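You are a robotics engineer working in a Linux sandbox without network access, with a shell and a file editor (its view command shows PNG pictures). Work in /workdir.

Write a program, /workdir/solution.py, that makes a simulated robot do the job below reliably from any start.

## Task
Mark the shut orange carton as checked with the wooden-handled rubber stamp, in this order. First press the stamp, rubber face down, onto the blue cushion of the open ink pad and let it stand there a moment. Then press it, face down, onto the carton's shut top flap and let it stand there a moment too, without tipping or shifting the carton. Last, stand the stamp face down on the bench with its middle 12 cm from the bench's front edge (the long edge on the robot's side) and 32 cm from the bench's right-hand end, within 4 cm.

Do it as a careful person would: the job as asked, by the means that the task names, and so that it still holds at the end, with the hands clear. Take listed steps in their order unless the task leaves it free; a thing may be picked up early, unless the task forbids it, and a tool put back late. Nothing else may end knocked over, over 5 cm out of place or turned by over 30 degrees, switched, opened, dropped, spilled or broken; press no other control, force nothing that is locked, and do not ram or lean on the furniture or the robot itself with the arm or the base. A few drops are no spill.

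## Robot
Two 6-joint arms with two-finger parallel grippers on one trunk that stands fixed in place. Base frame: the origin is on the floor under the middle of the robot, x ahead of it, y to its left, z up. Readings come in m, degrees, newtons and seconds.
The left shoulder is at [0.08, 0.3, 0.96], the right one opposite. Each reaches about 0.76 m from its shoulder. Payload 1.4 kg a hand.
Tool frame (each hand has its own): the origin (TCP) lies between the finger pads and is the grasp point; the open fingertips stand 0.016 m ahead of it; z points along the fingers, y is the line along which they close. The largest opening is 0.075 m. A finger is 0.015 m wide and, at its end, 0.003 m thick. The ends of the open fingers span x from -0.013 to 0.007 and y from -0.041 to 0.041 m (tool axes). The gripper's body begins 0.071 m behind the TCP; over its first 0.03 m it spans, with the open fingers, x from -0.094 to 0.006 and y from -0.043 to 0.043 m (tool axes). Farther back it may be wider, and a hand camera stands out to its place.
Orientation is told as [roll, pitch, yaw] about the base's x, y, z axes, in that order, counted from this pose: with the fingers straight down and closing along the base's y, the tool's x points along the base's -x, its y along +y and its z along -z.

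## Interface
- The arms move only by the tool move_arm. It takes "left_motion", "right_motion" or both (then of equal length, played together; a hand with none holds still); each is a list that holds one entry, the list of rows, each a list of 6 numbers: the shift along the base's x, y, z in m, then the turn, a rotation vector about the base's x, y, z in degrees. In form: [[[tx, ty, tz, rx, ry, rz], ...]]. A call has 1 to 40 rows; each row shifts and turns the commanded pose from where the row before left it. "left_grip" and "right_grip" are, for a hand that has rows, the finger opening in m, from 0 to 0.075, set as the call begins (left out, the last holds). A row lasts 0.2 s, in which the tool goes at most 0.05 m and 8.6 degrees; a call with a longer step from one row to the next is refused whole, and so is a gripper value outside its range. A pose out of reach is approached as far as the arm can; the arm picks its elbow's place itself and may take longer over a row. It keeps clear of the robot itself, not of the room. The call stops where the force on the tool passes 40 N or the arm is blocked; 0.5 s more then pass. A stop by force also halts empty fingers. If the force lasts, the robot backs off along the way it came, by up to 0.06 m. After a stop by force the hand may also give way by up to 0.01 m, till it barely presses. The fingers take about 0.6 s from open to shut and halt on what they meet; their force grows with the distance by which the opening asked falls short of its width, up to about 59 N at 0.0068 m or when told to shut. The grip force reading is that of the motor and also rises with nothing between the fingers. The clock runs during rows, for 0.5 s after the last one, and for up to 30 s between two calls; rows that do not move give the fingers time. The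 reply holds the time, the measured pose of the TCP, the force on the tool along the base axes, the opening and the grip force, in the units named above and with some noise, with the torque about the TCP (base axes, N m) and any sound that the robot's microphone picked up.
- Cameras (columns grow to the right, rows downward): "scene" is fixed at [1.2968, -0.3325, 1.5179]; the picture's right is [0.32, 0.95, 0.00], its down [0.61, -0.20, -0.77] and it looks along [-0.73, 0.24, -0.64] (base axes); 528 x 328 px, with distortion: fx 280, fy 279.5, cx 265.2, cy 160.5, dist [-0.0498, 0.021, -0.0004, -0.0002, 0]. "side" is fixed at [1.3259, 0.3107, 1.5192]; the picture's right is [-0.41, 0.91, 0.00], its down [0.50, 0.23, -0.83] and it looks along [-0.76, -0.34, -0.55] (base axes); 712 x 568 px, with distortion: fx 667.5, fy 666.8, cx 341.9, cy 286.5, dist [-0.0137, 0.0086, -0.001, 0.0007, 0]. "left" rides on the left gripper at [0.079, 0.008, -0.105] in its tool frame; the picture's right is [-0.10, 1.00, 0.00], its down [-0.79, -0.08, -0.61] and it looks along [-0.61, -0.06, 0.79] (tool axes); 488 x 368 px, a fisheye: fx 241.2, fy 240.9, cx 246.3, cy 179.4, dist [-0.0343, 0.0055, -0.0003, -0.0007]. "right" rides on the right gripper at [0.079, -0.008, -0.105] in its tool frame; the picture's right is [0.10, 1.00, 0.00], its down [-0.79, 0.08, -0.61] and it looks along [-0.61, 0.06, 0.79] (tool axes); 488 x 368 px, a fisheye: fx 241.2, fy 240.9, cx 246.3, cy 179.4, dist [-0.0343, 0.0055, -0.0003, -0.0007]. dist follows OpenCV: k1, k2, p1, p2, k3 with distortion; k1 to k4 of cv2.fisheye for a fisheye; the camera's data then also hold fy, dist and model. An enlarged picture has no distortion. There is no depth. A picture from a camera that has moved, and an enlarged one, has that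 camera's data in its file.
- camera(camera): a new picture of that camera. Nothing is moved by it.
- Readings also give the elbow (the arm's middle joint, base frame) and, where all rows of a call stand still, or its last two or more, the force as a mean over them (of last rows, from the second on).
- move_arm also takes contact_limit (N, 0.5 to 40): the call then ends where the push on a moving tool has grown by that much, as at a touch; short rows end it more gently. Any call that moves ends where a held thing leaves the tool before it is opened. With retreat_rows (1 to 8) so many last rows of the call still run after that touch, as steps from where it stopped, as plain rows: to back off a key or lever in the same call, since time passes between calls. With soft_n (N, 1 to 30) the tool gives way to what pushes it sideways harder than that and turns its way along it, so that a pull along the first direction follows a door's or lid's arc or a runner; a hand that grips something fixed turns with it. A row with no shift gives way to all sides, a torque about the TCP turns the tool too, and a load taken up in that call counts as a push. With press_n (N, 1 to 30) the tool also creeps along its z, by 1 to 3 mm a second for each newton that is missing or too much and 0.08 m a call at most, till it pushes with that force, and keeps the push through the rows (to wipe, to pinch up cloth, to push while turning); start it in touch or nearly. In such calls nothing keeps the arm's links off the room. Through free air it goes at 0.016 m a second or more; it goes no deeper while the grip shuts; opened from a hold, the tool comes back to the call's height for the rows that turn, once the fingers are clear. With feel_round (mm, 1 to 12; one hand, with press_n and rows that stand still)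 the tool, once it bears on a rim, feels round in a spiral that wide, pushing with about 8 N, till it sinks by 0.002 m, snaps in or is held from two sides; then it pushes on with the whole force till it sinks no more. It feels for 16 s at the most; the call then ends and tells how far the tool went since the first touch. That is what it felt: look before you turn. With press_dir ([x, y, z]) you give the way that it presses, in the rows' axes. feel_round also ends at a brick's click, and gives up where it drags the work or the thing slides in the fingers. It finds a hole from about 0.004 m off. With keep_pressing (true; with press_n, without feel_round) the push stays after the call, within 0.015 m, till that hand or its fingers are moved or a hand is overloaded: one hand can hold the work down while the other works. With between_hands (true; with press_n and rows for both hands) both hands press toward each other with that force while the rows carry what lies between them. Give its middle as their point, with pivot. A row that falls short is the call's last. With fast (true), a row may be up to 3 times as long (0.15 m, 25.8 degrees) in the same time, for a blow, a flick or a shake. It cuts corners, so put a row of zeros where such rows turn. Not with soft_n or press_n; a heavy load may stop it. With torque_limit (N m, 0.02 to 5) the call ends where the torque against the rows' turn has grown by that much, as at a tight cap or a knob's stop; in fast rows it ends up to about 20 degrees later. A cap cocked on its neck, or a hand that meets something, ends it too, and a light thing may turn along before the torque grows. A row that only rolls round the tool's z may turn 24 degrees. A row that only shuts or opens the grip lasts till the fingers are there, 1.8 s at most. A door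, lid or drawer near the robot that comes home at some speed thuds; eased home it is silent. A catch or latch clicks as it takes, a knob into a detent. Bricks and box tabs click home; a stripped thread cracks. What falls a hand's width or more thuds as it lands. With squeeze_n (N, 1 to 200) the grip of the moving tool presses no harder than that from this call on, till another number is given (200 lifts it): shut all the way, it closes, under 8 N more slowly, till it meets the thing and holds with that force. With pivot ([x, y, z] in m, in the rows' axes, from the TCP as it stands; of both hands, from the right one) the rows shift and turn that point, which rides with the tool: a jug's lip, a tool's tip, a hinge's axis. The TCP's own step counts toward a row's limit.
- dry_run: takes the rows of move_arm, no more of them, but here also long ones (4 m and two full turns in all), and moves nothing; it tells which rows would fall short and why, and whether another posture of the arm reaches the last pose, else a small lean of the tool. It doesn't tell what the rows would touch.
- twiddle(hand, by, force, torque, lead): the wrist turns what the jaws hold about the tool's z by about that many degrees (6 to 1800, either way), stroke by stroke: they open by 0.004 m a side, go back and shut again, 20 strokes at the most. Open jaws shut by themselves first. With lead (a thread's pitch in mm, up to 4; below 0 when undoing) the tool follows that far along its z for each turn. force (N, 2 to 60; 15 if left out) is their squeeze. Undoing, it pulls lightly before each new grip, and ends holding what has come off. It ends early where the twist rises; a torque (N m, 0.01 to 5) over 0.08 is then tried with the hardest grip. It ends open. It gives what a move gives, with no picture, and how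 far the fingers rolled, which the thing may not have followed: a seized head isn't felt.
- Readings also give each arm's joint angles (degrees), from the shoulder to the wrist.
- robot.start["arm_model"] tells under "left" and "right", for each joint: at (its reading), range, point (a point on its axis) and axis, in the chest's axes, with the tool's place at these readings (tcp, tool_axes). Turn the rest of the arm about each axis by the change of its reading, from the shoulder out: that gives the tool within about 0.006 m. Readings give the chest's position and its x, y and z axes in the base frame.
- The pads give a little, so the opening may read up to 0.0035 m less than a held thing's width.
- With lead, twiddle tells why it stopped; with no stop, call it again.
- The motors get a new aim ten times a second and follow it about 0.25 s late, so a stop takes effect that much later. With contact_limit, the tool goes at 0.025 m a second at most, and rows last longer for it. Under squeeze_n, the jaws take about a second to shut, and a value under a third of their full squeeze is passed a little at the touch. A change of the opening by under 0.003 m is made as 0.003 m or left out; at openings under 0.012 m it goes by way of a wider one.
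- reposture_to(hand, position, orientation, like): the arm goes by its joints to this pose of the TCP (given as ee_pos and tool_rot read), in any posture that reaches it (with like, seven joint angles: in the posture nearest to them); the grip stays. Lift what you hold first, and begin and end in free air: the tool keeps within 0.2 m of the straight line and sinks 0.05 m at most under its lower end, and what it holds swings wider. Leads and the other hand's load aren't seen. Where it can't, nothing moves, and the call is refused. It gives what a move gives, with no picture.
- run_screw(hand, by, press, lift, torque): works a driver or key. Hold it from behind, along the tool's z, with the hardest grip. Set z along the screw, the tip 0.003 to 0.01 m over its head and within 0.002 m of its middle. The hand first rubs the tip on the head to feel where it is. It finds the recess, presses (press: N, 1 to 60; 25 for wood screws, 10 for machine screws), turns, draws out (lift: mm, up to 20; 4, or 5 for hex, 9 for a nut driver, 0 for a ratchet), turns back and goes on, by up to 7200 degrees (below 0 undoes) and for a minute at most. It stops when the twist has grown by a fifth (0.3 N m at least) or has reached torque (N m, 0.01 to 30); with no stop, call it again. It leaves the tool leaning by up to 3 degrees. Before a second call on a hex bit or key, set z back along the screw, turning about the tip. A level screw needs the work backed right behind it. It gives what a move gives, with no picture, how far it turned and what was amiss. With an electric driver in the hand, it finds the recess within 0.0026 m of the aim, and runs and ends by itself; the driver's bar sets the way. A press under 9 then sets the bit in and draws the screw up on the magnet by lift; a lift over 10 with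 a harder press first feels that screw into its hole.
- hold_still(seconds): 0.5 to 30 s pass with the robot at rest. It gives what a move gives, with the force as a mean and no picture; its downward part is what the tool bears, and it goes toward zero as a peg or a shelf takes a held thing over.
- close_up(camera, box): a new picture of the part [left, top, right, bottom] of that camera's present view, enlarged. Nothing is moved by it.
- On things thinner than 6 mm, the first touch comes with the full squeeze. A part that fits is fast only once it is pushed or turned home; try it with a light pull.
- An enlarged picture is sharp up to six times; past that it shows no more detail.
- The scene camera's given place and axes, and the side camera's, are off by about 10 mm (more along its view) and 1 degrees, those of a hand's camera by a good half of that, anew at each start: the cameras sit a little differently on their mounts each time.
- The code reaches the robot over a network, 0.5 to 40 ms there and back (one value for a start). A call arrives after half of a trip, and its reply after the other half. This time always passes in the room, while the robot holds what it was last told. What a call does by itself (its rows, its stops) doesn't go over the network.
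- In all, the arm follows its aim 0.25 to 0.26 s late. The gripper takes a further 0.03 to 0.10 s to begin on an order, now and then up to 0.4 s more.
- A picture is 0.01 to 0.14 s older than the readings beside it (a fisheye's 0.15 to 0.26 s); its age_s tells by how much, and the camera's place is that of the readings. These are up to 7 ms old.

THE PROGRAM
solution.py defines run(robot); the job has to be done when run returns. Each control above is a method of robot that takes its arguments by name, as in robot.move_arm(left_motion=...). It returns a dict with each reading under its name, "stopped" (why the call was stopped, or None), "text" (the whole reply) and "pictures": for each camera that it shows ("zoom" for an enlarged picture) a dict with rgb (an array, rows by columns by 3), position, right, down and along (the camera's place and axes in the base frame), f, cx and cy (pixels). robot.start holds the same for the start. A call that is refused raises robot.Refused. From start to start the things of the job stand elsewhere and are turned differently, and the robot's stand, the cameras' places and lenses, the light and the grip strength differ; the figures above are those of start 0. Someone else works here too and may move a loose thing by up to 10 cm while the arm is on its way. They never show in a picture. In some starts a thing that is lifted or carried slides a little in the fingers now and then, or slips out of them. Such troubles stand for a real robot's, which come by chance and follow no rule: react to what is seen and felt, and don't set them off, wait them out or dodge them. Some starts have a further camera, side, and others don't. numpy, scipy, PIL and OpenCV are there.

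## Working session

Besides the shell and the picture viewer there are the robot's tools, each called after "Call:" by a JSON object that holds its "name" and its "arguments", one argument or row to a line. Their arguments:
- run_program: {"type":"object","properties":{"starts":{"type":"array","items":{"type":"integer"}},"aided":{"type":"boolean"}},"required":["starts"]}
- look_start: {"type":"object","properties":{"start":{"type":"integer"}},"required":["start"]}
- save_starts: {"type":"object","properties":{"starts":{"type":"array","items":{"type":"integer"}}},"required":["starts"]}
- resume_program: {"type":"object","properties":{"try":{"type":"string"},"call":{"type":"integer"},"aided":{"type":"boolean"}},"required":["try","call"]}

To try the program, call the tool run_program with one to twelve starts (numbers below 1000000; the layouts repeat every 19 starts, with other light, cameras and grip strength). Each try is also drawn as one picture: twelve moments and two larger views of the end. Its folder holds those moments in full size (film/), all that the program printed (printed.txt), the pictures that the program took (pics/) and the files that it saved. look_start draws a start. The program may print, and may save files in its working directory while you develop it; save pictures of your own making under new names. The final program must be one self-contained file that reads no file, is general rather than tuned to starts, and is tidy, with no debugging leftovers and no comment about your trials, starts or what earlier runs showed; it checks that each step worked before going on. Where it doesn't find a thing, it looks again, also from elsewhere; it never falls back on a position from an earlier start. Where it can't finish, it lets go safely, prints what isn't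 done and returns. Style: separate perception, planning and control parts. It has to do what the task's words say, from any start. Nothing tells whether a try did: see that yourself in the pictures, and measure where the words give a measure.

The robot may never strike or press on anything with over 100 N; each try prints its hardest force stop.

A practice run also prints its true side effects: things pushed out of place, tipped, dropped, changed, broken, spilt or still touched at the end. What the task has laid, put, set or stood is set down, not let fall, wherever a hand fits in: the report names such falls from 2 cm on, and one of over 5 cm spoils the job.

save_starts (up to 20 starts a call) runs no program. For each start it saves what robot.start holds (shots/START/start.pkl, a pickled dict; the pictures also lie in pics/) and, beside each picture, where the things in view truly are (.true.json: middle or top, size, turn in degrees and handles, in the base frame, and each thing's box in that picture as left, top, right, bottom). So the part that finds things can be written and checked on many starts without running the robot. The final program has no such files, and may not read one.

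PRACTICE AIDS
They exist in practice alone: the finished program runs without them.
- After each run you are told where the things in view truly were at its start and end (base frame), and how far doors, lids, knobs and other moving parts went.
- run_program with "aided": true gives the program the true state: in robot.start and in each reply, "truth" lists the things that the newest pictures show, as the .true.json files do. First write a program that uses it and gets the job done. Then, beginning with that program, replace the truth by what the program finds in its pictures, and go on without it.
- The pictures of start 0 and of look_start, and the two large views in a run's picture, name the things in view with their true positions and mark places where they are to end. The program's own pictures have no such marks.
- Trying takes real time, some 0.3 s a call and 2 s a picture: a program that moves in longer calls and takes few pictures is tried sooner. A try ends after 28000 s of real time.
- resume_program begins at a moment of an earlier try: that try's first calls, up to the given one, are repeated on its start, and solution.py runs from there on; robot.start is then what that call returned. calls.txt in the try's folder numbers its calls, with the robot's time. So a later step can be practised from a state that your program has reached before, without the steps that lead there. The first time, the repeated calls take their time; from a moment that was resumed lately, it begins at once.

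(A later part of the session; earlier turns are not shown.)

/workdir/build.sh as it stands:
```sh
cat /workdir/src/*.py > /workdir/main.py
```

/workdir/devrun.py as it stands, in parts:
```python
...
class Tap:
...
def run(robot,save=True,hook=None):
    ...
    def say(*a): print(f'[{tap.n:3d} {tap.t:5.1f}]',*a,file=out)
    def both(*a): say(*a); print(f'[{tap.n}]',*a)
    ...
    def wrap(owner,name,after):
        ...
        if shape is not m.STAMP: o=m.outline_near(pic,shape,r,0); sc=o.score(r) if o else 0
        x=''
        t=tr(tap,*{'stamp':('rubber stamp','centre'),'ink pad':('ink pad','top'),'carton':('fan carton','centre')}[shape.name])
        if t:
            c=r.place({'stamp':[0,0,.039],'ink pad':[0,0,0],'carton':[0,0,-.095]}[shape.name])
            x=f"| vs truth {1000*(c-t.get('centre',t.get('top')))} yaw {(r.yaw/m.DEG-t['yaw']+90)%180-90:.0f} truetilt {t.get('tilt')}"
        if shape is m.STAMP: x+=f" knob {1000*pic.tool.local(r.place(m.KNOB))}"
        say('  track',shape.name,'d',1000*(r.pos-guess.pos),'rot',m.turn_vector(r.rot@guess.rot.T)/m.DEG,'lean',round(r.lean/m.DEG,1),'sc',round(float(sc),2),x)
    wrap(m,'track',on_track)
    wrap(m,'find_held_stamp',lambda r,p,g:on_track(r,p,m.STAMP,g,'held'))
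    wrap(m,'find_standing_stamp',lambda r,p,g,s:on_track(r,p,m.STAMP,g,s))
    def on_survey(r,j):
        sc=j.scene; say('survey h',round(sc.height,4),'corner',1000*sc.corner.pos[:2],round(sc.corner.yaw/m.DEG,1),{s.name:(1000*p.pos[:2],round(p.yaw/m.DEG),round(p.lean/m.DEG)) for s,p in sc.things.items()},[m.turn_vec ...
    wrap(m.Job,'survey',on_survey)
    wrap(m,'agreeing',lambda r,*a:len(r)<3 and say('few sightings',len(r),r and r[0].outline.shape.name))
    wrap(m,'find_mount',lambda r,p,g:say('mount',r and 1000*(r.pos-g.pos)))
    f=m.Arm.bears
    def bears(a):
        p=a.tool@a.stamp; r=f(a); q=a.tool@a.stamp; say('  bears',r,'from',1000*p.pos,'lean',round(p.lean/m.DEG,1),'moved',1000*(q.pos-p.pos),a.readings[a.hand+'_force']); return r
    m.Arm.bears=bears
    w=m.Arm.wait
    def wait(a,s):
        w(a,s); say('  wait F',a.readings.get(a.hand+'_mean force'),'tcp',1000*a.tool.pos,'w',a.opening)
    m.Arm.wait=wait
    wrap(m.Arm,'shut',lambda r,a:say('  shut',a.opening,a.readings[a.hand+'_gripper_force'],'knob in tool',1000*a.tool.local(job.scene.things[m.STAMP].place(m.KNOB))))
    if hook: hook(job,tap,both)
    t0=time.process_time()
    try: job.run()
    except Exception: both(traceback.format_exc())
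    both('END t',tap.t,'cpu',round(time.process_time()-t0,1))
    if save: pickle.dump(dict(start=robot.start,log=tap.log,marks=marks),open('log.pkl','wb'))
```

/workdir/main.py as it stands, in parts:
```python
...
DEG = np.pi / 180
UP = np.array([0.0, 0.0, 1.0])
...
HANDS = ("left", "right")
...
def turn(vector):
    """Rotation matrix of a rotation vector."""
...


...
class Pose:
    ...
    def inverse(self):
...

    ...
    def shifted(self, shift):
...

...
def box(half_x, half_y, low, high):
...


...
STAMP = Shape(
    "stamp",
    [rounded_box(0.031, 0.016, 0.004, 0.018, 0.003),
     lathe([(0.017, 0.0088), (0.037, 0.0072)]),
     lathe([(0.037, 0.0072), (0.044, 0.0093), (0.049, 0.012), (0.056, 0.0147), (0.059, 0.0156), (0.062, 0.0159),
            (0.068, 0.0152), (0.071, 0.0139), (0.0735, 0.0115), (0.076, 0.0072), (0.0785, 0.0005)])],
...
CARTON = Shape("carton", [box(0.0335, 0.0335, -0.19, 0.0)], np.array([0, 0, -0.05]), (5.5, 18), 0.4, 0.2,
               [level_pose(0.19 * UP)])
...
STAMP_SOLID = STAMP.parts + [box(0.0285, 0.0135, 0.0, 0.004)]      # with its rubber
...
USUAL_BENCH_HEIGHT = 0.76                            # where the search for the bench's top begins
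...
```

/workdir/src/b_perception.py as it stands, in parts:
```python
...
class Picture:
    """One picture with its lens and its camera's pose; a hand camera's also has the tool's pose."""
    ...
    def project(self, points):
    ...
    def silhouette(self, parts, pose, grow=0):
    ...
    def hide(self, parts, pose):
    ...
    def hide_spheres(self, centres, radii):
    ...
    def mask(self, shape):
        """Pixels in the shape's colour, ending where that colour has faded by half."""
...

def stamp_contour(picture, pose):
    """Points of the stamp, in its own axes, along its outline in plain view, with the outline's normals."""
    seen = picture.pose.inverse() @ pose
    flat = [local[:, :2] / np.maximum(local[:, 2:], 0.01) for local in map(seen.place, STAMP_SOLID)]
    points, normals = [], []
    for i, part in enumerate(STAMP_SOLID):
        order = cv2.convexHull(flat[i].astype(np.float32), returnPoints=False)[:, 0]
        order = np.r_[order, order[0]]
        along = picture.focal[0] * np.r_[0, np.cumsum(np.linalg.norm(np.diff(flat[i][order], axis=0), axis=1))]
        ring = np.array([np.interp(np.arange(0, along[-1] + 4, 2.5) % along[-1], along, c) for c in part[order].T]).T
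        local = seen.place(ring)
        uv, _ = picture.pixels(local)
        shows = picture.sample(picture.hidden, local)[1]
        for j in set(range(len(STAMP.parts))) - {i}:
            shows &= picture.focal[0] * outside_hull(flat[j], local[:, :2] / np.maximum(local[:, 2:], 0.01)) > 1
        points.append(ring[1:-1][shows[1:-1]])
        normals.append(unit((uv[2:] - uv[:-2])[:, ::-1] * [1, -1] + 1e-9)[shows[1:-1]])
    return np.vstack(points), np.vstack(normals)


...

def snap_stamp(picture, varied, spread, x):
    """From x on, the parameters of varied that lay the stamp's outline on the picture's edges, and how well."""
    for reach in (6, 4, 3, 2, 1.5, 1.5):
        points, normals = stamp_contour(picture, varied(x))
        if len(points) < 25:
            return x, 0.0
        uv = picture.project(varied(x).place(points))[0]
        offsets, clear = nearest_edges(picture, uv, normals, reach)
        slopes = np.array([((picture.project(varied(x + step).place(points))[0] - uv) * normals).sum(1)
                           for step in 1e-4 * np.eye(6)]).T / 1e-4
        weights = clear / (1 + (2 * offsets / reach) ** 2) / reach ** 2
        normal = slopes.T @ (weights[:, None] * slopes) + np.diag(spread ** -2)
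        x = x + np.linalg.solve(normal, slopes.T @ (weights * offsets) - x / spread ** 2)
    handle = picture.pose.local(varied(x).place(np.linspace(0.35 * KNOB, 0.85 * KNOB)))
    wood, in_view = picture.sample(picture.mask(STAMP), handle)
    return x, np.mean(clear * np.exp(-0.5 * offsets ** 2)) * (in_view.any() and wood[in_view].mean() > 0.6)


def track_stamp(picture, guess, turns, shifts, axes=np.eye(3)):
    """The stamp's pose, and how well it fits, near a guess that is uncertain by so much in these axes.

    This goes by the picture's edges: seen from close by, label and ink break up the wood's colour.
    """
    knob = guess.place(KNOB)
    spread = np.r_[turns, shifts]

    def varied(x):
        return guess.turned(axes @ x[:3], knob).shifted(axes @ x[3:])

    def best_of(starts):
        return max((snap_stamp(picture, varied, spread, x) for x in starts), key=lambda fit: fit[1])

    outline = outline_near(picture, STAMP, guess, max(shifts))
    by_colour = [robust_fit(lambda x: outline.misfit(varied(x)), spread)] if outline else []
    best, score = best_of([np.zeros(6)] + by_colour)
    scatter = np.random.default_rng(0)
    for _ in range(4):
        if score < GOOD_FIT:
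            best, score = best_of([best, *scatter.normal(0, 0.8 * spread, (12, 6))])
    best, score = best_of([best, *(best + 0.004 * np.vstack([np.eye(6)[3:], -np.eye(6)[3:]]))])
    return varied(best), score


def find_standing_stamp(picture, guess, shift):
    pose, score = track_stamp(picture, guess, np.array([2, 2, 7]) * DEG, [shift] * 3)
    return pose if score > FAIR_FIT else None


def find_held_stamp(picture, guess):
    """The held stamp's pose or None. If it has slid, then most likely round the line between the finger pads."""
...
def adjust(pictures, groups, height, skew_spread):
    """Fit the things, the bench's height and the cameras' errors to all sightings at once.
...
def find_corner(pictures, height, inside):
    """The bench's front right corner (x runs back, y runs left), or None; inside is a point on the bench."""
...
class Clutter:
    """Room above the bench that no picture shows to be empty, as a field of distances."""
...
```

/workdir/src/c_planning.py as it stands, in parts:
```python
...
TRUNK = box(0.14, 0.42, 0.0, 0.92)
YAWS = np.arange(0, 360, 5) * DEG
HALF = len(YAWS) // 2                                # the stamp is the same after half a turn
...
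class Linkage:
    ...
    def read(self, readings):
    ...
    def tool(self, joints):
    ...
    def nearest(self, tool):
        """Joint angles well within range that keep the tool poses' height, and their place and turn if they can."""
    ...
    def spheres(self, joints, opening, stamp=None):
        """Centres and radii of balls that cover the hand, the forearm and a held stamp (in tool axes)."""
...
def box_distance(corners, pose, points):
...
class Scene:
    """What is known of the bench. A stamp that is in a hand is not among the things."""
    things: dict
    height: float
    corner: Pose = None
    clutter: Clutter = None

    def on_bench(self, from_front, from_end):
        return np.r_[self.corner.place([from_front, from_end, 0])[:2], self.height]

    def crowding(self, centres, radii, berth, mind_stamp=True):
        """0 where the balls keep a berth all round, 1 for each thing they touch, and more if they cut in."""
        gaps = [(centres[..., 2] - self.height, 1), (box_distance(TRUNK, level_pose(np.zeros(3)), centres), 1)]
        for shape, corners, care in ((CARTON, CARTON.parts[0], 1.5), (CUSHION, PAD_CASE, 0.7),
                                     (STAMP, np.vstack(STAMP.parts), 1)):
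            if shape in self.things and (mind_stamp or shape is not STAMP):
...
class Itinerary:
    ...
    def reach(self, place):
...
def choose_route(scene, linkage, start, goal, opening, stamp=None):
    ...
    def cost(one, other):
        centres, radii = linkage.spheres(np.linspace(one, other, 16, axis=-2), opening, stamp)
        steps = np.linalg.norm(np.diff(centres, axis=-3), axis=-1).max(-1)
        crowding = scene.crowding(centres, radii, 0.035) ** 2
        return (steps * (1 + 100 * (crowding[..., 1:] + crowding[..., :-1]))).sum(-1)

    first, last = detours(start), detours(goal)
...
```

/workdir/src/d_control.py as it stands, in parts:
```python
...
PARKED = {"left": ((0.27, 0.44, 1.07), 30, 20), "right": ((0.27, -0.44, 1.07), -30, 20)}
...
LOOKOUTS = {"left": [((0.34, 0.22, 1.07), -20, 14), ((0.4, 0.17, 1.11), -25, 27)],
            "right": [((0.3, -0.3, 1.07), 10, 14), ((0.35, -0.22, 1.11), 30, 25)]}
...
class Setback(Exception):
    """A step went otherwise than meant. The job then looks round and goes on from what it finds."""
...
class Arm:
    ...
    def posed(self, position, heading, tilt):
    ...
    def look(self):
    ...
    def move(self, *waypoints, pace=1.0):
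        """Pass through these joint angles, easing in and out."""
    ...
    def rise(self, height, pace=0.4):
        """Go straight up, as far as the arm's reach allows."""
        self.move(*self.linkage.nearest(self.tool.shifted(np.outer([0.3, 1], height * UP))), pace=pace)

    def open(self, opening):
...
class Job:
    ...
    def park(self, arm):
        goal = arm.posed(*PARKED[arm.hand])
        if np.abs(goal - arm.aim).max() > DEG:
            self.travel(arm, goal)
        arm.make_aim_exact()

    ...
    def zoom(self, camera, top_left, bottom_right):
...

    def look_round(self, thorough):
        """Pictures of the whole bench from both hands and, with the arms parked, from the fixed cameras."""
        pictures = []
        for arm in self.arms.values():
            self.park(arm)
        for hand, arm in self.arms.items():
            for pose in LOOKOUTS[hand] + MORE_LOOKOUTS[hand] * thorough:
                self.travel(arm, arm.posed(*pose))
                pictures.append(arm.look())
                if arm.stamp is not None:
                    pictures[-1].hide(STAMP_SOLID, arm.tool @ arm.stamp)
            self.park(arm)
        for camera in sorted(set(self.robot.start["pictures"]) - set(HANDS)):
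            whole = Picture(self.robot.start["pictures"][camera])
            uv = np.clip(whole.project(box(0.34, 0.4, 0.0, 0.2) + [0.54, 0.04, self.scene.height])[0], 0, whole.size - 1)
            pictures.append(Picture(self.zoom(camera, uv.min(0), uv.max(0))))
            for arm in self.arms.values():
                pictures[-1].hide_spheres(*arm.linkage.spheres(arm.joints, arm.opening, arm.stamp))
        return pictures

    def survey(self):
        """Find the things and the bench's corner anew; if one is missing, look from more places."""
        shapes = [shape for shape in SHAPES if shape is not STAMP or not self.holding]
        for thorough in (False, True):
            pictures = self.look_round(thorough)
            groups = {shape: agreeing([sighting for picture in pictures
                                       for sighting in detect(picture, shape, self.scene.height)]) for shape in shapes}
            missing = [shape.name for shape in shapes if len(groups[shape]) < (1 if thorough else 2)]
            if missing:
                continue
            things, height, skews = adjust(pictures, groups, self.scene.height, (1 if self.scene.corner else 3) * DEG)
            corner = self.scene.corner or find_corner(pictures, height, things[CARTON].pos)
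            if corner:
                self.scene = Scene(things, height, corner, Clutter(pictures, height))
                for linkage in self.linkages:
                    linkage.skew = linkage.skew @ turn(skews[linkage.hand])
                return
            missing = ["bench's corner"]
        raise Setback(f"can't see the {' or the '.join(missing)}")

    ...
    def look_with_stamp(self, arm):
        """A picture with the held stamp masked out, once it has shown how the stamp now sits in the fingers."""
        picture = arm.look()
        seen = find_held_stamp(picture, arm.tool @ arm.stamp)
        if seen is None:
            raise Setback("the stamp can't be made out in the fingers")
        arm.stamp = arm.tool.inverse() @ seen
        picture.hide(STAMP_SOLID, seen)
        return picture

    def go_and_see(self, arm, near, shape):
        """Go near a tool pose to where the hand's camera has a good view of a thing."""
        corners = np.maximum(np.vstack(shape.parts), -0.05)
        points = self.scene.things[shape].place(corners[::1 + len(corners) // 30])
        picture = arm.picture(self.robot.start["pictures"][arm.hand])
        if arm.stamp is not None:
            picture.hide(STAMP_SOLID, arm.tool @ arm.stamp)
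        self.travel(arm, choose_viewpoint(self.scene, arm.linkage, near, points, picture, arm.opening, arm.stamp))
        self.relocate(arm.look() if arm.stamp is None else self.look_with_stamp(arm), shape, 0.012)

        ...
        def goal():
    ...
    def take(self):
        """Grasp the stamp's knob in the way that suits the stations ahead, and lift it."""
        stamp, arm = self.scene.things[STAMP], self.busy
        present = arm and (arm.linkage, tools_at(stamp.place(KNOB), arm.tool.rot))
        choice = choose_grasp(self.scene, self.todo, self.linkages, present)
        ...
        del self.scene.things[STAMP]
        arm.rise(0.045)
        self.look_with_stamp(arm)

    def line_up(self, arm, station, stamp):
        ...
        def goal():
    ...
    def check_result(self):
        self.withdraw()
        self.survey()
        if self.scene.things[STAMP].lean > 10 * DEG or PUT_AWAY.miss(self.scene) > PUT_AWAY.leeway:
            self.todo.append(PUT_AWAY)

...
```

```bash
cd /workdir && python - <<'EOF'
def edit(p,pairs):
    s=open(p).read()
    for a,b in pairs:
        assert s.count(a)==1,(p,a,s.count(a))
        s=s.replace(a,b)
    open(p,'w').write(s)
edit('src/b_perception.py',[
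('def snap_stamp(picture, varied, spread, x):','def snap_stamp(picture, varied, spread, x, handle_weight):'),
('''    return x, np.mean(clear * np.exp(-0.5 * offsets ** 2)) * (in_view.any() and wood[in_view].mean() > 0.6)
''','''    score = np.average(clear * np.exp(-0.5 * offsets ** 2), weights=np.where(points[:, 2] > 0.019, handle_weight, 1))
    return x, score * (in_view.any() and wood[in_view].mean() > 0.6)
'''),
('def track_stamp(picture, guess, turns, shifts, axes=np.eye(3)):','def track_stamp(picture, guess, turns, shifts, axes=np.eye(3), handle_weight=1):'),
('snap_stamp(picture, varied, spread, x) for x in starts','snap_stamp(picture, varied, spread, x, handle_weight) for x in starts'),
('''    pose, score = track_stamp(picture, guess, np.array([2, 2, 7]) * DEG, [shift] * 3)
''','''    """The pose of the stamp at rest, or None. Its handle counts most, as other things may hide its block."""
    pose, score = track_stamp(picture, guess, np.array([2, 2, 7]) * DEG, [shift] * 3, handle_weight=3)
'''),
('def find_standing_stamp(','def find_resting_stamp('),
('''def stamp_contour(''','''def has_moved(before, now, shape, pose):
    """Whether two pictures of a fixed camera differ where the first one shows a thing."""
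    watched = (before.silhouette(shape.parts, pose, grow=12) > 0) & (before.hidden == 0) & (now.hidden == 0)
    was, still = before.mask(shape)[watched], now.mask(shape)[watched]
    return np.count_nonzero(was != still) > 0.3 * np.count_nonzero(was) + 150


def stamp_contour('''),
])
edit('src/c_planning.py',[
('''    clutter: Clutter = None
''','''    clutter: Clutter = None
    overview: Picture = None     # the scene camera's picture of all this
'''),
('''        return (steps * (1 + 100 * (crowding[..., 1:] + crowding[..., :-1]))).sum(-1)
''','''        toll = 100 * crowding
        if CARTON in scene.things:
            gap = (box_distance(BESIDE_CARTON, scene.things[CARTON], centres) - radii).min(-1)
            toll = toll + 2 * np.clip(1 - gap / 0.035, 0, 1)
        return (steps * (1 + toll[..., 1:] + toll[..., :-1])).sum(-1)
'''),
('''YAWS = np.arange''','''BESIDE_CARTON = box(0.1, 0.1, -0.19, 0.0)            # the carton tips easily, so it is better passed above
YAWS = np.arange'''),
])
edit('src/d_control.py',[
('''        self.move(*self.linkage.nearest(self.tool.shifted(np.outer([0.3, 1], height * UP))), pace=pace)
''','''        self.move(*self.linkage.nearest(self.tool.shifted(np.outer([0.25, 0.5, 0.75, 1], height * UP))), pace=pace)
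'''),
('''"""Go straight up, as far as the arm's reach allows."""''','''"""Go straight up, drawing in only where the arm's reach ends."""'''),
('''        goal = arm.posed(*PARKED[arm.hand])
''','''        goal = arm.posed(*(PARKED[arm.hand] if arm.stamp is None else LOOKOUTS[arm.hand][-1]))
'''),
('''        for camera in sorted(set(self.robot.start["pictures"]) - set(HANDS)):
            whole = Picture(self.robot.start["pictures"][camera])
            uv = np.clip(whole.project(box(0.34, 0.4, 0.0, 0.2) + [0.54, 0.04, self.scene.height])[0], 0, whole.size - 1)
            pictures.append(Picture(self.zoom(camera, uv.min(0), uv.max(0))))
            for arm in self.arms.values():
                pictures[-1].hide_spheres(*arm.linkage.spheres(arm.joints, arm.opening, arm.stamp))
        return pictures
''','''        return pictures + [self.overview(camera) for camera in ("side", "scene") if camera in self.robot.start["pictures"]]
'''),
('''    def look_round(self, thorough):''','''    def overview(self, camera):
        """A fixed camera's picture of the bench, with the arms masked out."""
        whole = Picture(self.robot.start["pictures"][camera])
        uv = np.clip(whole.project(box(0.34, 0.4, 0.0, 0.2) + [0.54, 0.04, USUAL_BENCH_HEIGHT])[0], 0, whole.size - 1)
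        picture = Picture(self.zoom(camera, uv.min(0), uv.max(0)))
        for arm in self.arms.values():
            picture.hide_spheres(*arm.linkage.spheres(arm.joints, arm.opening, arm.stamp))
        return picture

    def look_round(self, thorough):'''),
('''        """Find the things and the bench's corner anew; if one is missing, look from more places."""
''','''        """Find the things and the bench's corner anew; if one is missing, look from more places.

        Returns those that have served their turn and are no longer to be seen.
        """
        needed = [STAMP] + [station.thing for station in self.todo]
'''),
('''            missing = [shape.name for shape in shapes if len(groups[shape]) < (1 if thorough else 2)]
            if missing:
                continue
            things, height, skews = adjust(pictures, groups, self.scene.height, (1 if self.scene.corner else 3) * DEG)
            corner = self.scene.corner or find_corner(pictures, height, things[CARTON].pos)
            if corner:
                self.scene = Scene(things, height, corner, Clutter(pictures, height))
                for linkage in self.linkages:
                    linkage.skew = linkage.skew @ turn(skews[linkage.hand])
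                return
''','''            unseen = [shape for shape in shapes if len(groups[shape]) < (1 if thorough else 2)]
            missing = [shape.name for shape in unseen if shape in needed or not thorough]
            if missing:
                continue
            things, height, skews = adjust(pictures, {shape: group for shape, group in groups.items() if group},
                                           self.scene.height, (1 if self.scene.corner else 3) * DEG)
            corner = self.scene.corner or find_corner(pictures, height, things[CARTON].pos)
            if corner:
                self.scene = Scene({**self.scene.things, **things}, height, corner, Clutter(pictures, height), pictures[-1])
                for linkage in self.linkages:
                    linkage.skew = linkage.skew @ turn(skews[linkage.hand])
                return unseen
'''),
('find_standing_stamp','find_resting_stamp'),
('''        """A picture with the held stamp masked out, once it has shown how the stamp now sits in the fingers."""
        picture = arm.look()
        seen = find_held_stamp(picture, arm.tool @ arm.stamp)
        if seen is None:
            raise Setback("the stamp can't be made out in the fingers")
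        arm.stamp = arm.tool.inverse() @ seen
        picture.hide(STAMP_SOLID, seen)
        return picture
''','''        """A picture with the held stamp masked out, and whether it has shown how the stamp sits in the fingers."""
        picture = arm.look()
        seen = find_held_stamp(picture, arm.tool @ arm.stamp)
        if seen:
            arm.stamp = arm.tool.inverse() @ seen
        picture.hide(STAMP_SOLID, arm.tool @ arm.stamp)
        return picture, seen is not None
'''),
('''        corners = np.maximum(np.vstack(shape.parts), -0.05)
''','''        if has_moved(self.scene.overview, self.overview("scene"), CARTON, self.scene.things[CARTON]):
            raise Setback("the carton has been moved")
        corners = np.maximum(np.vstack(shape.parts), -0.05)
'''),
('else self.look_with_stamp(arm), shape, 0.012)','else self.look_with_stamp(arm)[0], shape, 0.012)'),
('''        arm.rise(0.045)
        self.look_with_stamp(arm)
''','''        stood = arm.tool.pos[2]
        arm.rise(0.06)
        if arm.tool.pos[2] < stood + 0.025:
            raise Setback("the stamp doesn't come up")
        self.look_with_stamp(arm)
'''),
('''        for _ in range(4):
            before = goal()
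            arm.reach(before.shifted(0.025 * UP), within=0.004, pace=0.4)
            picture = self.look_with_stamp(arm)
''','''        gap = 0.025
        for _ in range(5):
            before = goal()
            arm.reach(before.shifted(gap * UP), within=0.004, pace=0.4)
            picture, in_sight = self.look_with_stamp(arm)
            if not in_sight:
                gap = 0.04 - gap
                continue
'''),
('''        self.survey()
        if self.scene.things[STAMP].lean''','''        if CARTON in self.survey():
            print("Not as it should be: the carton is no longer seen standing.")
        if self.scene.things[STAMP].lean'''),
])
edit('devrun.py',[("'find_standing_stamp'","'find_resting_stamp'"),
("    wrap(m,'track',on_track)\n","""    wrap(m,'track',on_track)
    def on_moved(r,b,n,sh,pose):
        w=(b.silhouette(sh.parts,pose,grow=12)>0)&(b.hidden==0)&(n.hidden==0); x,y=b.mask(sh)[w],n.mask(sh)[w]
        say('  glance',r,np.count_nonzero(x!=y),np.count_nonzero(x))
    wrap(m,'has_moved',on_moved)
""")])
EOF
sh build.sh && python -c "import main"
```

```text
(no output)
```

Call:
{"name": "run_program", "arguments": {
  "starts": [45,48,51,55,56],
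  "aided": true
}}

```text
start 45: the program ran to its end; ended at 52 s after 25 calls; force stops 0; side effects: none; picture: runs/015_start45/film.png
truly, at the start (base frame, m): rubber stamp middle [0.485, 0.216, 0.799], turned -101.0 degrees; ink pad top [0.625, 0.012, 0.774], turned 172.0 degrees; carton flap middle [0.497, -0.16, 0.95], turned to -0.0 degrees (shut 0.0, open 150.0); packing bench top [0.66, 0.0, 0.76], turned -90.0 degrees; fan carton middle [0.5, -0.16, 0.855], turned -90.0 degrees; trim strip middle [0.665, 0.24, 0.801], turned 0.0 degrees; trim strip middle [0.665, 0.415, 0.801], turned 0.0 degrees; finished hand fan middle [0.676, 0.24, 0.783], turned 0.0 degrees; finished hand fan middle [0.676, 0.415, 0.783], turned 0.0 degrees; batch card middle [0.67, -0.17, 0.76], turned -90.0 degrees; fan head middle [0.764, 0.24, 0.788], turned to 0.0 degrees (shut 0.0, open 80.0); ink pad middle [0.62, -0.024, 0.768], turned 172.0 degrees; fan impeller middle [0.765, 0.408, 0.788], turned to 0.0 degrees (shut 0.0, open 360.0); fan head middle [0.764, 0.415, 0.788], turned to 0.0 degrees (shut 0.0, open 80.0); battery cell middle [0.805, 0.345, 0.792], turned -90.0 degrees; battery cell middle [0.832, 0.338, 0.792], turned -90.0 degrees
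truly, at the end (base frame, m): rubber stamp middle [0.485, 0.216, 0.799], turned -101.0 degrees; ink pad top [0.625, 0.012, 0.774], turned 172.0 degrees; carton flap middle [0.497, -0.16, 0.95], turned to -0.0 degrees (shut 0.0, open 150.0); packing bench top [0.66, 0.0, 0.76], turned -90.0 degrees; trim strip middle [0.665, 0.24, 0.801], turned 0.0 degrees; finished hand fan middle [0.676, 0.24, 0.783], turned 0.0 degrees; trim strip middle [0.665, 0.415, 0.801], turned 0.0 degrees; finished hand fan middle [0.676, 0.415, 0.783], turned 0.0 degrees; fan head middle [0.764, 0.24, 0.788], turned to 0.0 degrees (shut 0.0, open 80.0); fan impeller middle [0.765, 0.233, 0.788], turned to 0.0 degrees (shut 0.0, open 360.0); ink pad middle [0.62, -0.024, 0.768], turned 172.0 degrees; fan head middle [0.764, 0.415, 0.788], turned to 0.0 degrees (shut 0.0, open 80.0); battery cell middle [0.805, 0.345, 0.792], turned -90.0 degrees; battery cell middle [0.832, 0.338, 0.792], turned -90.0 degrees; handle shell middle [0.815, 0.425, 0.766], turned -86.0 degrees; fan carton middle [0.5, -0.16, 0.855], turned -90.0 degrees
truly, parts that move: carton flap turns from 0 (shut) to 150 (open) degrees: -0 at the start, -0 to -0 on the way, -0 at the end; fan head turns from 0 (shut) to 80 (open) degrees: 0 at the start, 0 to 0 on the way, 0 at the end; fan impeller turns from 0 (shut) to 360 (open) degrees: 0 at the start, 0 to 0 on the way, 0 at the end; fan head turns from 0 (shut) to 80 (open) degrees: 0 at the start, 0 to 0 on the way, 0 at the end; fan head turns from 0 (shut) to 80 (open) degrees: 0 at the start, 0 to 0 on the way, 0 at the end
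[25] Traceback (most recent call last):
  File "/workdir/devrun.py", line 73, in run
    try: job.run()
         ~~~~~~~^^
  File "/workdir/main.py", line 1505, in run
    self.work()
    ~~~~~~~~~^^
  File "/workdir/main.py", line 1466, in work
    self.take()
    ~~~~~~~~~^^
  File "/workdir/main.py", line 1375, in take
    tool = self.approach(arm, tool)
  File "/workdir/main.py", line 1352, in approach
    self.go_and_see(arm, tool, STAMP)
    ~~~~~~~~~~~~~~~^^^^^^^^^^^^^^^^^^
  File "/workdir/main.py", line 1341, in go_and_see
    self.relocate(arm.look() if arm.stamp is None else self.look_with_stamp(arm)[0], shape, 0.012)
    ~~~~~~~~~~~~~^^^^^^^^^^^^^^^^^^^^^^^^^^^^^^^^^^^^^^^^^^^^^^^^^^^^^^^^^^^^^^^^^^^^^^^^^^^^^^^^^
  File "/workdir/main.py", line 1301, in relocate
    seen, anchor = find_resting_stamp(picture, was, doubt), KNOB
                   ~~~~~~~~~~~~~~~~~~^^^^^^^^^^^^^^^^^^^^^
  File "/workdir/devrun.py", line 30, in g
    r=f(*a,**k); after(r,*a,**k); return r
  File "/workdir/main.py", line 469, in find_resting_stamp
    pose, score = track_stamp(picture, guess, np.array([2, 2, 7]) * DEG, [shift] * 3, handle_weight=3)
                  ~~~~~~~~~~~^^^^^^^^^^^^^^^^^^^^^^^^^^^^^^^^^^^^^^^^^^^^^^^^^^^^^^^^^^^^^^^^^^^^^^^^^
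  File "/workdir/devrun.py", line 30, in g
    r=f(*a,**k); after(r,*a,**k); return r
                 ~~~~~^^^^^^^^^^
TypeError: run.<locals>.on_snap() got an unexpected keyword argument 'handle_weight'

[25] END t 51.5 cpu 11.8

start 48: the program ran to its end; ended at 54 s after 25 calls; force stops 0; side effects: none; picture: runs/015_start48/film.png
truly, at the start (base frame, m): rubber stamp middle [0.487, 0.192, 0.799], turned 16.0 degrees; ink pad top [0.546, -0.019, 0.774], turned -68.0 degrees; carton flap middle [0.447, -0.16, 0.95], turned to -0.0 degrees (shut 0.0, open 150.0); packing bench top [0.61, 0.0, 0.76], turned -90.0 degrees; fan carton middle [0.45, -0.16, 0.855], turned -90.0 degrees; trim strip middle [0.615, 0.24, 0.801], turned 0.0 degrees; finished hand fan middle [0.626, 0.24, 0.783], turned 0.0 degrees; trim strip middle [0.615, 0.415, 0.801], turned 0.0 degrees; finished hand fan middle [0.626, 0.415, 0.783], turned 0.0 degrees; batch card middle [0.62, -0.17, 0.76], turned -90.0 degrees; fan head middle [0.714, 0.24, 0.788], turned to 0.0 degrees (shut 0.0, open 80.0); ink pad middle [0.58, -0.006, 0.768], turned -68.0 degrees; fan head middle [0.714, 0.415, 0.788], turned to 0.0 degrees (shut 0.0, open 80.0); battery cell middle [0.755, 0.345, 0.792], turned -90.0 degrees; battery cell middle [0.782, 0.338, 0.792], turned -90.0 degrees; handle shell middle [0.765, 0.425, 0.766], turned -86.0 degrees
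truly, at the end (base frame, m): rubber stamp middle [0.487, 0.192, 0.799], turned 16.0 degrees; ink pad top [0.546, -0.019, 0.774], turned -68.0 degrees; carton flap middle [0.447, -0.16, 0.95], turned to -0.0 degrees (shut 0.0, open 150.0); packing bench top [0.61, 0.0, 0.76], turned -90.0 degrees; trim strip middle [0.615, 0.24, 0.801], turned 0.0 degrees; finished hand fan middle [0.626, 0.24, 0.783], turned 0.0 degrees; ink pad middle [0.58, -0.006, 0.768], turned -68.0 degrees; fan head middle [0.714, 0.24, 0.788], turned to 0.0 degrees (shut 0.0, open 80.0); trim strip middle [0.615, 0.415, 0.801], turned 0.0 degrees; finished hand fan middle [0.626, 0.415, 0.783], turned 0.0 degrees; battery cell middle [0.755, 0.345, 0.792], turned -90.0 degrees; fan head middle [0.714, 0.415, 0.788], turned to 0.0 degrees (shut 0.0, open 80.0); battery cell middle [0.782, 0.338, 0.792], turned -90.0 degrees; fan carton middle [0.45, -0.16, 0.855], turned -90.0 degrees; battery cell middle [0.808, 0.35, 0.792], turned -90.0 degrees; handle shell middle [0.765, 0.425, 0.766], turned -86.0 degrees
truly, parts that move: carton flap turns from 0 (shut) to 150 (open) degrees: -0 at the start, -0 to -0 on the way, -0 at the end; fan head turns from 0 (shut) to 80 (open) degrees: 0 at the start, 0 to 0 on the way, 0 at the end; fan head turns from 0 (shut) to 80 (open) degrees: 0 at the start, 0 to 0 on the way, 0 at the end; fan head turns from 0 (shut) to 80 (open) degrees: 0 at the start, 0 to 0 on the way, 0 at the end
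[25] Traceback (most recent call last):
  File "/workdir/devrun.py", line 73, in run
    try: job.run()
         ~~~~~~~^^
  File "/workdir/main.py", line 1505, in run
    self.work()
    ~~~~~~~~~^^
  File "/workdir/main.py", line 1466, in work
    self.take()
    ~~~~~~~~~^^
  File "/workdir/main.py", line 1375, in take
    tool = self.approach(arm, tool)
  File "/workdir/main.py", line 1352, in approach
    self.go_and_see(arm, tool, STAMP)
    ~~~~~~~~~~~~~~~^^^^^^^^^^^^^^^^^^
  File "/workdir/main.py", line 1341, in go_and_see
    self.relocate(arm.look() if arm.stamp is None else self.look_with_stamp(arm)[0], shape, 0.012)
    ~~~~~~~~~~~~~^^^^^^^^^^^^^^^^^^^^^^^^^^^^^^^^^^^^^^^^^^^^^^^^^^^^^^^^^^^^^^^^^^^^^^^^^^^^^^^^^
  File "/workdir/main.py", line 1301, in relocate
    seen, anchor = find_resting_stamp(picture, was, doubt), KNOB
                   ~~~~~~~~~~~~~~~~~~^^^^^^^^^^^^^^^^^^^^^
  File "/workdir/devrun.py", line 30, in g
    r=f(*a,**k); after(r,*a,**k); return r
  File "/workdir/main.py", line 469, in find_resting_stamp
    pose, score = track_stamp(picture, guess, np.array([2, 2, 7]) * DEG, [shift] * 3, handle_weight=3)
                  ~~~~~~~~~~~^^^^^^^^^^^^^^^^^^^^^^^^^^^^^^^^^^^^^^^^^^^^^^^^^^^^^^^^^^^^^^^^^^^^^^^^^
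  File "/workdir/devrun.py", line 30, in g
    r=f(*a,**k); after(r,*a,**k); return r
                 ~~~~~^^^^^^^^^^
TypeError: run.<locals>.on_snap() got an unexpected keyword argument 'handle_weight'

[25] END t 53.8 cpu 13.5

start 51: the program ran to its end; ended at 49 s after 25 calls; force stops 0; side effects: none; picture: runs/015_start51/film.png
truly, at the start (base frame, m): rubber stamp middle [0.516, 0.205, 0.799], turned -13.0 degrees; ink pad top [0.67, 0.066, 0.774], turned 8.0 degrees; carton flap middle [0.497, -0.16, 0.95], turned to -0.0 degrees (shut 0.0, open 150.0); packing bench top [0.66, 0.0, 0.76], turned -90.0 degrees; fan carton middle [0.5, -0.16, 0.855], turned -90.0 degrees; trim strip middle [0.665, 0.24, 0.801], turned 0.0 degrees; trim strip middle [0.665, 0.415, 0.801], turned 0.0 degrees; finished hand fan middle [0.676, 0.24, 0.783], turned 0.0 degrees; finished hand fan middle [0.676, 0.415, 0.783], turned 0.0 degrees; batch card middle [0.67, -0.17, 0.76], turned -90.0 degrees; ink pad middle [0.665, 0.102, 0.768], turned 8.0 degrees; fan head middle [0.764, 0.24, 0.788], turned to 0.0 degrees (shut 0.0, open 80.0); fan impeller middle [0.765, 0.233, 0.788], turned to 0.0 degrees (shut 0.0, open 360.0); fan impeller middle [0.765, 0.408, 0.788], turned to 0.0 degrees (shut 0.0, open 360.0); fan head middle [0.764, 0.415, 0.788], turned to 0.0 degrees (shut 0.0, open 80.0); battery cell middle [0.805, 0.345, 0.792], turned -90.0 degrees
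truly, at the end (base frame, m): rubber stamp middle [0.516, 0.205, 0.799], turned -13.0 degrees; ink pad top [0.67, 0.066, 0.774], turned 8.0 degrees; carton flap middle [0.497, -0.16, 0.95], turned to -0.0 degrees (shut 0.0, open 150.0); packing bench top [0.66, 0.0, 0.76], turned -90.0 degrees; trim strip middle [0.665, 0.24, 0.801], turned 0.0 degrees; finished hand fan middle [0.676, 0.24, 0.783], turned 0.0 degrees; ink pad middle [0.665, 0.102, 0.768], turned 8.0 degrees; trim strip middle [0.665, 0.415, 0.801], turned 0.0 degrees; fan head middle [0.764, 0.24, 0.788], turned to 0.0 degrees (shut 0.0, open 80.0); fan impeller middle [0.765, 0.233, 0.788], turned to 0.0 degrees (shut 0.0, open 360.0); finished hand fan middle [0.676, 0.415, 0.783], turned 0.0 degrees; battery cell middle [0.805, 0.345, 0.792], turned -90.0 degrees; fan head middle [0.764, 0.415, 0.788], turned to 0.0 degrees (shut 0.0, open 80.0); battery cell middle [0.832, 0.338, 0.792], turned -90.0 degrees; battery cell middle [0.858, 0.35, 0.792], turned -90.0 degrees; handle shell middle [0.815, 0.425, 0.766], turned -86.0 degrees
truly, parts that move: carton flap turns from 0 (shut) to 150 (open) degrees: -0 at the start, -0 to -0 on the way, -0 at the end; fan head turns from 0 (shut) to 80 (open) degrees: 0 at the start, 0 to 0 on the way, 0 at the end; fan impeller turns from 0 (shut) to 360 (open) degrees: 0 at the start, 0 to 0 on the way, 0 at the end; fan impeller turns from 0 (shut) to 360 (open) degrees: 0 at the start, 0 to 0 on the way, 0 at the end; fan head turns from 0 (shut) to 80 (open) degrees: 0 at the start, 0 to 0 on the way, 0 at the end; fan impeller turns from 0 (shut) to 360 (open) degrees: 0 at the start, 0 to 0 on the way, 0 at the end; fan head turns from 0 (shut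) to 80 (open) degrees: 0 at the start, 0 to 0 on the way, 0 at the end
[25] Traceback (most recent call last):
  File "/workdir/devrun.py", line 73, in run
    try: job.run()
         ~~~~~~~^^
  File "/workdir/main.py", line 1505, in run
    self.work()
    ~~~~~~~~~^^
  File "/workdir/main.py", line 1466, in work
    self.take()
    ~~~~~~~~~^^
  File "/workdir/main.py", line 1375, in take
    tool = self.approach(arm, tool)
  File "/workdir/main.py", line 1352, in approach
    self.go_and_see(arm, tool, STAMP)
    ~~~~~~~~~~~~~~~^^^^^^^^^^^^^^^^^^
  File "/workdir/main.py", line 1341, in go_and_see
    self.relocate(arm.look() if arm.stamp is None else self.look_with_stamp(arm)[0], shape, 0.012)
    ~~~~~~~~~~~~~^^^^^^^^^^^^^^^^^^^^^^^^^^^^^^^^^^^^^^^^^^^^^^^^^^^^^^^^^^^^^^^^^^^^^^^^^^^^^^^^^
  File "/workdir/main.py", line 1301, in relocate
    seen, anchor = find_resting_stamp(picture, was, doubt), KNOB
                   ~~~~~~~~~~~~~~~~~~^^^^^^^^^^^^^^^^^^^^^
  File "/workdir/devrun.py", line 30, in g
    r=f(*a,**k); after(r,*a,**k); return r
  File "/workdir/main.py", line 469, in find_resting_stamp
    pose, score = track_stamp(picture, guess, np.array([2, 2, 7]) * DEG, [shift] * 3, handle_weight=3)
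                  ~~~~~~~~~~~^^^^^^^^^^^^^^^^^^^^^^^^^^^^^^^^^^^^^^^^^^^^^^^^^^^^^^^^^^^^^^^^^^^^^^^^^
  File "/workdir/devrun.py", line 30, in g
    r=f(*a,**k); after(r,*a,**k); return r
                 ~~~~~^^^^^^^^^^
TypeError: run.<locals>.on_snap() got an unexpected keyword argument 'handle_weight'

[25] END t 48.7 cpu 8.2

start 55: the program ran to its end; ended at 53 s after 25 calls; force stops 0; side effects: none; picture: runs/015_start55/film.png
truly, at the start (base frame, m): rubber stamp middle [0.612, 0.191, 0.799], turned -164.0 degrees; ink pad top [0.592, 0.045, 0.774], turned -145.0 degrees; carton flap middle [0.447, -0.16, 0.95], turned to -0.0 degrees (shut 0.0, open 150.0); packing bench top [0.61, 0.0, 0.76], turned -90.0 degrees; fan carton middle [0.45, -0.16, 0.855], turned -90.0 degrees; trim strip middle [0.615, 0.24, 0.801], turned 0.0 degrees; trim strip middle [0.615, 0.415, 0.801], turned 0.0 degrees; finished hand fan middle [0.626, 0.24, 0.783], turned 0.0 degrees; finished hand fan middle [0.626, 0.415, 0.783], turned 0.0 degrees; batch card middle [0.62, -0.17, 0.76], turned -90.0 degrees; fan head middle [0.714, 0.24, 0.788], turned to 0.0 degrees (shut 0.0, open 80.0); fan impeller middle [0.715, 0.408, 0.788], turned to 0.0 degrees (shut 0.0, open 360.0); fan head middle [0.714, 0.415, 0.788], turned to 0.0 degrees (shut 0.0, open 80.0); ink pad middle [0.613, 0.015, 0.768], turned -145.0 degrees; battery cell middle [0.755, 0.345, 0.792], turned -90.0 degrees; battery cell middle [0.782, 0.338, 0.792], turned -90.0 degrees
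truly, at the end (base frame, m): rubber stamp middle [0.612, 0.191, 0.799], turned -164.0 degrees; ink pad top [0.592, 0.045, 0.774], turned -145.0 degrees; carton flap middle [0.447, -0.16, 0.95], turned to -0.0 degrees (shut 0.0, open 150.0); packing bench top [0.61, 0.0, 0.76], turned -90.0 degrees; trim strip middle [0.615, 0.24, 0.801], turned 0.0 degrees; finished hand fan middle [0.626, 0.24, 0.783], turned 0.0 degrees; fan button middle [0.642, 0.252, 0.784], slid to -0.0 (shut 0.0, open 0.001); fan impeller middle [0.715, 0.233, 0.788], turned to 0.0 degrees (shut 0.0, open 360.0); fan head middle [0.714, 0.24, 0.788], turned to 0.0 degrees (shut 0.0, open 80.0); ink pad middle [0.613, 0.015, 0.768], turned -145.0 degrees; battery cell middle [0.755, 0.345, 0.792], turned -90.0 degrees; trim strip middle [0.615, 0.415, 0.801], turned 0.0 degrees; battery cell middle [0.782, 0.338, 0.792], turned -90.0 degrees; finished hand fan middle [0.626, 0.415, 0.783], turned 0.0 degrees; fan impeller middle [0.715, 0.408, 0.788], turned to 0.0 degrees (shut 0.0, open 360.0); fan head middle [0.714, 0.415, 0.788], turned to 0.0 degrees (shut 0.0, open 80.0)
truly, parts that move: carton flap turns from 0 (shut) to 150 (open) degrees: -0 at the start, -0 to -0 on the way, -0 at the end; fan head turns from 0 (shut) to 80 (open) degrees: 0 at the start, 0 to 0 on the way, 0 at the end; fan impeller turns from 0 (shut) to 360 (open) degrees: 0 at the start, 0 to 0 on the way, 0 at the end; fan head turns from 0 (shut) to 80 (open) degrees: 0 at the start, 0 to 0 on the way, 0 at the end; fan head turns from 0 (shut) to 80 (open) degrees: 0 at the start, 0 to 0 on the way, 0 at the end; fan button slides from 0 (shut) to 1 (open) mm: -0 at the start, -0 to -0 on the way, -0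 at the end; fan impeller turns from 0 (shut) to 360 (open) degrees: 0 at the start, 0 to 0 on the way, 0 at the end; fan impeller turns from 0 (shut) to 360 (open) degrees: 0 at the start, 0 to 0 on the way, 0 at the end
[25] Traceback (most recent call last):
  File "/workdir/devrun.py", line 73, in run
    try: job.run()
         ~~~~~~~^^
  File "/workdir/main.py", line 1505, in run
    self.work()
    ~~~~~~~~~^^
  File "/workdir/main.py", line 1466, in work
    self.take()
    ~~~~~~~~~^^
  File "/workdir/main.py", line 1375, in take
    tool = self.approach(arm, tool)
  File "/workdir/main.py", line 1352, in approach
    self.go_and_see(arm, tool, STAMP)
    ~~~~~~~~~~~~~~~^^^^^^^^^^^^^^^^^^
  File "/workdir/main.py", line 1341, in go_and_see
    self.relocate(arm.look() if arm.stamp is None else self.look_with_stamp(arm)[0], shape, 0.012)
    ~~~~~~~~~~~~~^^^^^^^^^^^^^^^^^^^^^^^^^^^^^^^^^^^^^^^^^^^^^^^^^^^^^^^^^^^^^^^^^^^^^^^^^^^^^^^^^
  File "/workdir/main.py", line 1301, in relocate
    seen, anchor = find_resting_stamp(picture, was, doubt), KNOB
                   ~~~~~~~~~~~~~~~~~~^^^^^^^^^^^^^^^^^^^^^
  File "/workdir/devrun.py", line 30, in g
    r=f(*a,**k); after(r,*a,**k); return r
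  File "/workdir/main.py", line 469, in find_resting_stamp
    pose, score = track_stamp(picture, guess, np.array([2, 2, 7]) * DEG, [shift] * 3, handle_weight=3)
                  ~~~~~~~~~~~^^^^^^^^^^^^^^^^^^^^^^^^^^^^^^^^^^^^^^^^^^^^^^^^^^^^^^^^^^^^^^^^^^^^^^^^^
  File "/workdir/devrun.py", line 30, in g
    r=f(*a,**k); after(r,*a,**k); return r
                 ~~~~~^^^^^^^^^^
TypeError: run.<locals>.on_snap() got an unexpected keyword argument 'handle_weight'

[25] END t 53.0 cpu 12.2

start 56: the program ran to its end; ended at 53 s after 25 calls; force stops 0; side effects: none; picture: runs/015_start56/film.png
truly, at the start (base frame, m): rubber stamp middle [0.595, 0.178, 0.799], turned 75.0 degrees; ink pad top [0.628, -0.027, 0.774], turned 89.0 degrees; carton flap middle [0.447, -0.16, 0.95], turned to -0.0 degrees (shut 0.0, open 150.0); packing bench top [0.61, 0.0, 0.76], turned -90.0 degrees; fan carton middle [0.45, -0.16, 0.855], turned -90.0 degrees; trim strip middle [0.615, 0.24, 0.801], turned 0.0 degrees; finished hand fan middle [0.626, 0.24, 0.783], turned 0.0 degrees; trim strip middle [0.615, 0.415, 0.801], turned 0.0 degrees; finished hand fan middle [0.626, 0.415, 0.783], turned 0.0 degrees; batch card middle [0.62, -0.17, 0.76], turned -90.0 degrees; fan head middle [0.714, 0.24, 0.788], turned to 0.0 degrees (shut 0.0, open 80.0); fan head middle [0.714, 0.415, 0.788], turned to 0.0 degrees (shut 0.0, open 80.0); ink pad middle [0.592, -0.026, 0.768], turned 89.0 degrees; battery cell middle [0.755, 0.345, 0.792], turned -90.0 degrees; battery cell middle [0.782, 0.338, 0.792], turned -90.0 degrees; handle shell middle [0.765, 0.425, 0.766], turned -86.0 degrees
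truly, at the end (base frame, m): rubber stamp middle [0.595, 0.178, 0.799], turned 75.0 degrees; ink pad top [0.628, -0.027, 0.774], turned 89.0 degrees; carton flap middle [0.447, -0.16, 0.95], turned to -0.0 degrees (shut 0.0, open 150.0); packing bench top [0.61, 0.0, 0.76], turned -90.0 degrees; trim strip middle [0.615, 0.24, 0.801], turned 0.0 degrees; finished hand fan middle [0.626, 0.24, 0.783], turned 0.0 degrees; fan button middle [0.642, 0.252, 0.784], slid to -0.0 (shut 0.0, open 0.001); fan impeller middle [0.715, 0.233, 0.788], turned to 0.0 degrees (shut 0.0, open 360.0); fan head middle [0.714, 0.24, 0.788], turned to 0.0 degrees (shut 0.0, open 80.0); ink pad middle [0.592, -0.026, 0.768], turned 89.0 degrees; battery cell middle [0.755, 0.345, 0.792], turned -90.0 degrees; trim strip middle [0.615, 0.415, 0.801], turned 0.0 degrees; finished hand fan middle [0.626, 0.415, 0.783], turned 0.0 degrees; battery cell middle [0.782, 0.338, 0.792], turned -90.0 degrees; fan head middle [0.714, 0.415, 0.788], turned to 0.0 degrees (shut 0.0, open 80.0); battery cell middle [0.808, 0.35, 0.792], turned -90.0 degrees
truly, parts that move: carton flap turns from 0 (shut) to 150 (open) degrees: -0 at the start, -0 to -0 on the way, -0 at the end; fan head turns from 0 (shut) to 80 (open) degrees: 0 at the start, 0 to 0 on the way, 0 at the end; fan head turns from 0 (shut) to 80 (open) degrees: 0 at the start, 0 to 0 on the way, 0 at the end; fan head turns from 0 (shut) to 80 (open) degrees: 0 at the start, 0 to 0 on the way, 0 at the end; fan button slides from 0 (shut) to 1 (open) mm: -0 at the start, -0 to -0 on the way, -0 at the end; fan impeller turns from 0 (shut) to 360 (open) degrees: 0 at the start, 0 to 0 on the way, 0 at the end
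[25] Traceback (most recent call last):
  File "/workdir/devrun.py", line 73, in run
    try: job.run()
         ~~~~~~~^^
  File "/workdir/main.py", line 1505, in run
    self.work()
    ~~~~~~~~~^^
  File "/workdir/main.py", line 1466, in work
    self.take()
    ~~~~~~~~~^^
  File "/workdir/main.py", line 1375, in take
    tool = self.approach(arm, tool)
  File "/workdir/main.py", line 1352, in approach
    self.go_and_see(arm, tool, STAMP)
    ~~~~~~~~~~~~~~~^^^^^^^^^^^^^^^^^^
  File "/workdir/main.py", line 1341, in go_and_see
    self.relocate(arm.look() if arm.stamp is None else self.look_with_stamp(arm)[0], shape, 0.012)
    ~~~~~~~~~~~~~^^^^^^^^^^^^^^^^^^^^^^^^^^^^^^^^^^^^^^^^^^^^^^^^^^^^^^^^^^^^^^^^^^^^^^^^^^^^^^^^^
  File "/workdir/main.py", line 1301, in relocate
    seen, anchor = find_resting_stamp(picture, was, doubt), KNOB
                   ~~~~~~~~~~~~~~~~~~^^^^^^^^^^^^^^^^^^^^^
  File "/workdir/devrun.py", line 30, in g
    r=f(*a,**k); after(r,*a,**k); return r
  File "/workdir/main.py", line 469, in find_resting_stamp
    pose, score = track_stamp(picture, guess, np.array([2, 2, 7]) * DEG, [shift] * 3, handle_weight=3)
                  ~~~~~~~~~~~^^^^^^^^^^^^^^^^^^^^^^^^^^^^^^^^^^^^^^^^^^^^^^^^^^^^^^^^^^^^^^^^^^^^^^^^^
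  File "/workdir/devrun.py", line 30, in g
    r=f(*a,**k); after(r,*a,**k); return r
                 ~~~~~^^^^^^^^^^
TypeError: run.<locals>.on_snap() got an unexpected keyword argument 'handle_weight'

[25] END t 53.3 cpu 12.3
```

```bash
cd /workdir && python - <<'EOF'
s=open('devrun.py').read()
s=s.replace("r=f(*a,**k); after(r,*a,**k); return r","""r=f(*a,**k)
            try: after(r,*a)
            except Exception as e: say('devfail',name,repr(e))
            return r""")
s=s.replace("both(traceback.format_exc())","both(traceback.format_exc()[-500:])")
open('devrun.py','w').write(s)
EOF
rm -rf runs/015_*; python -c "import devrun"
```

```text
(no output)
```

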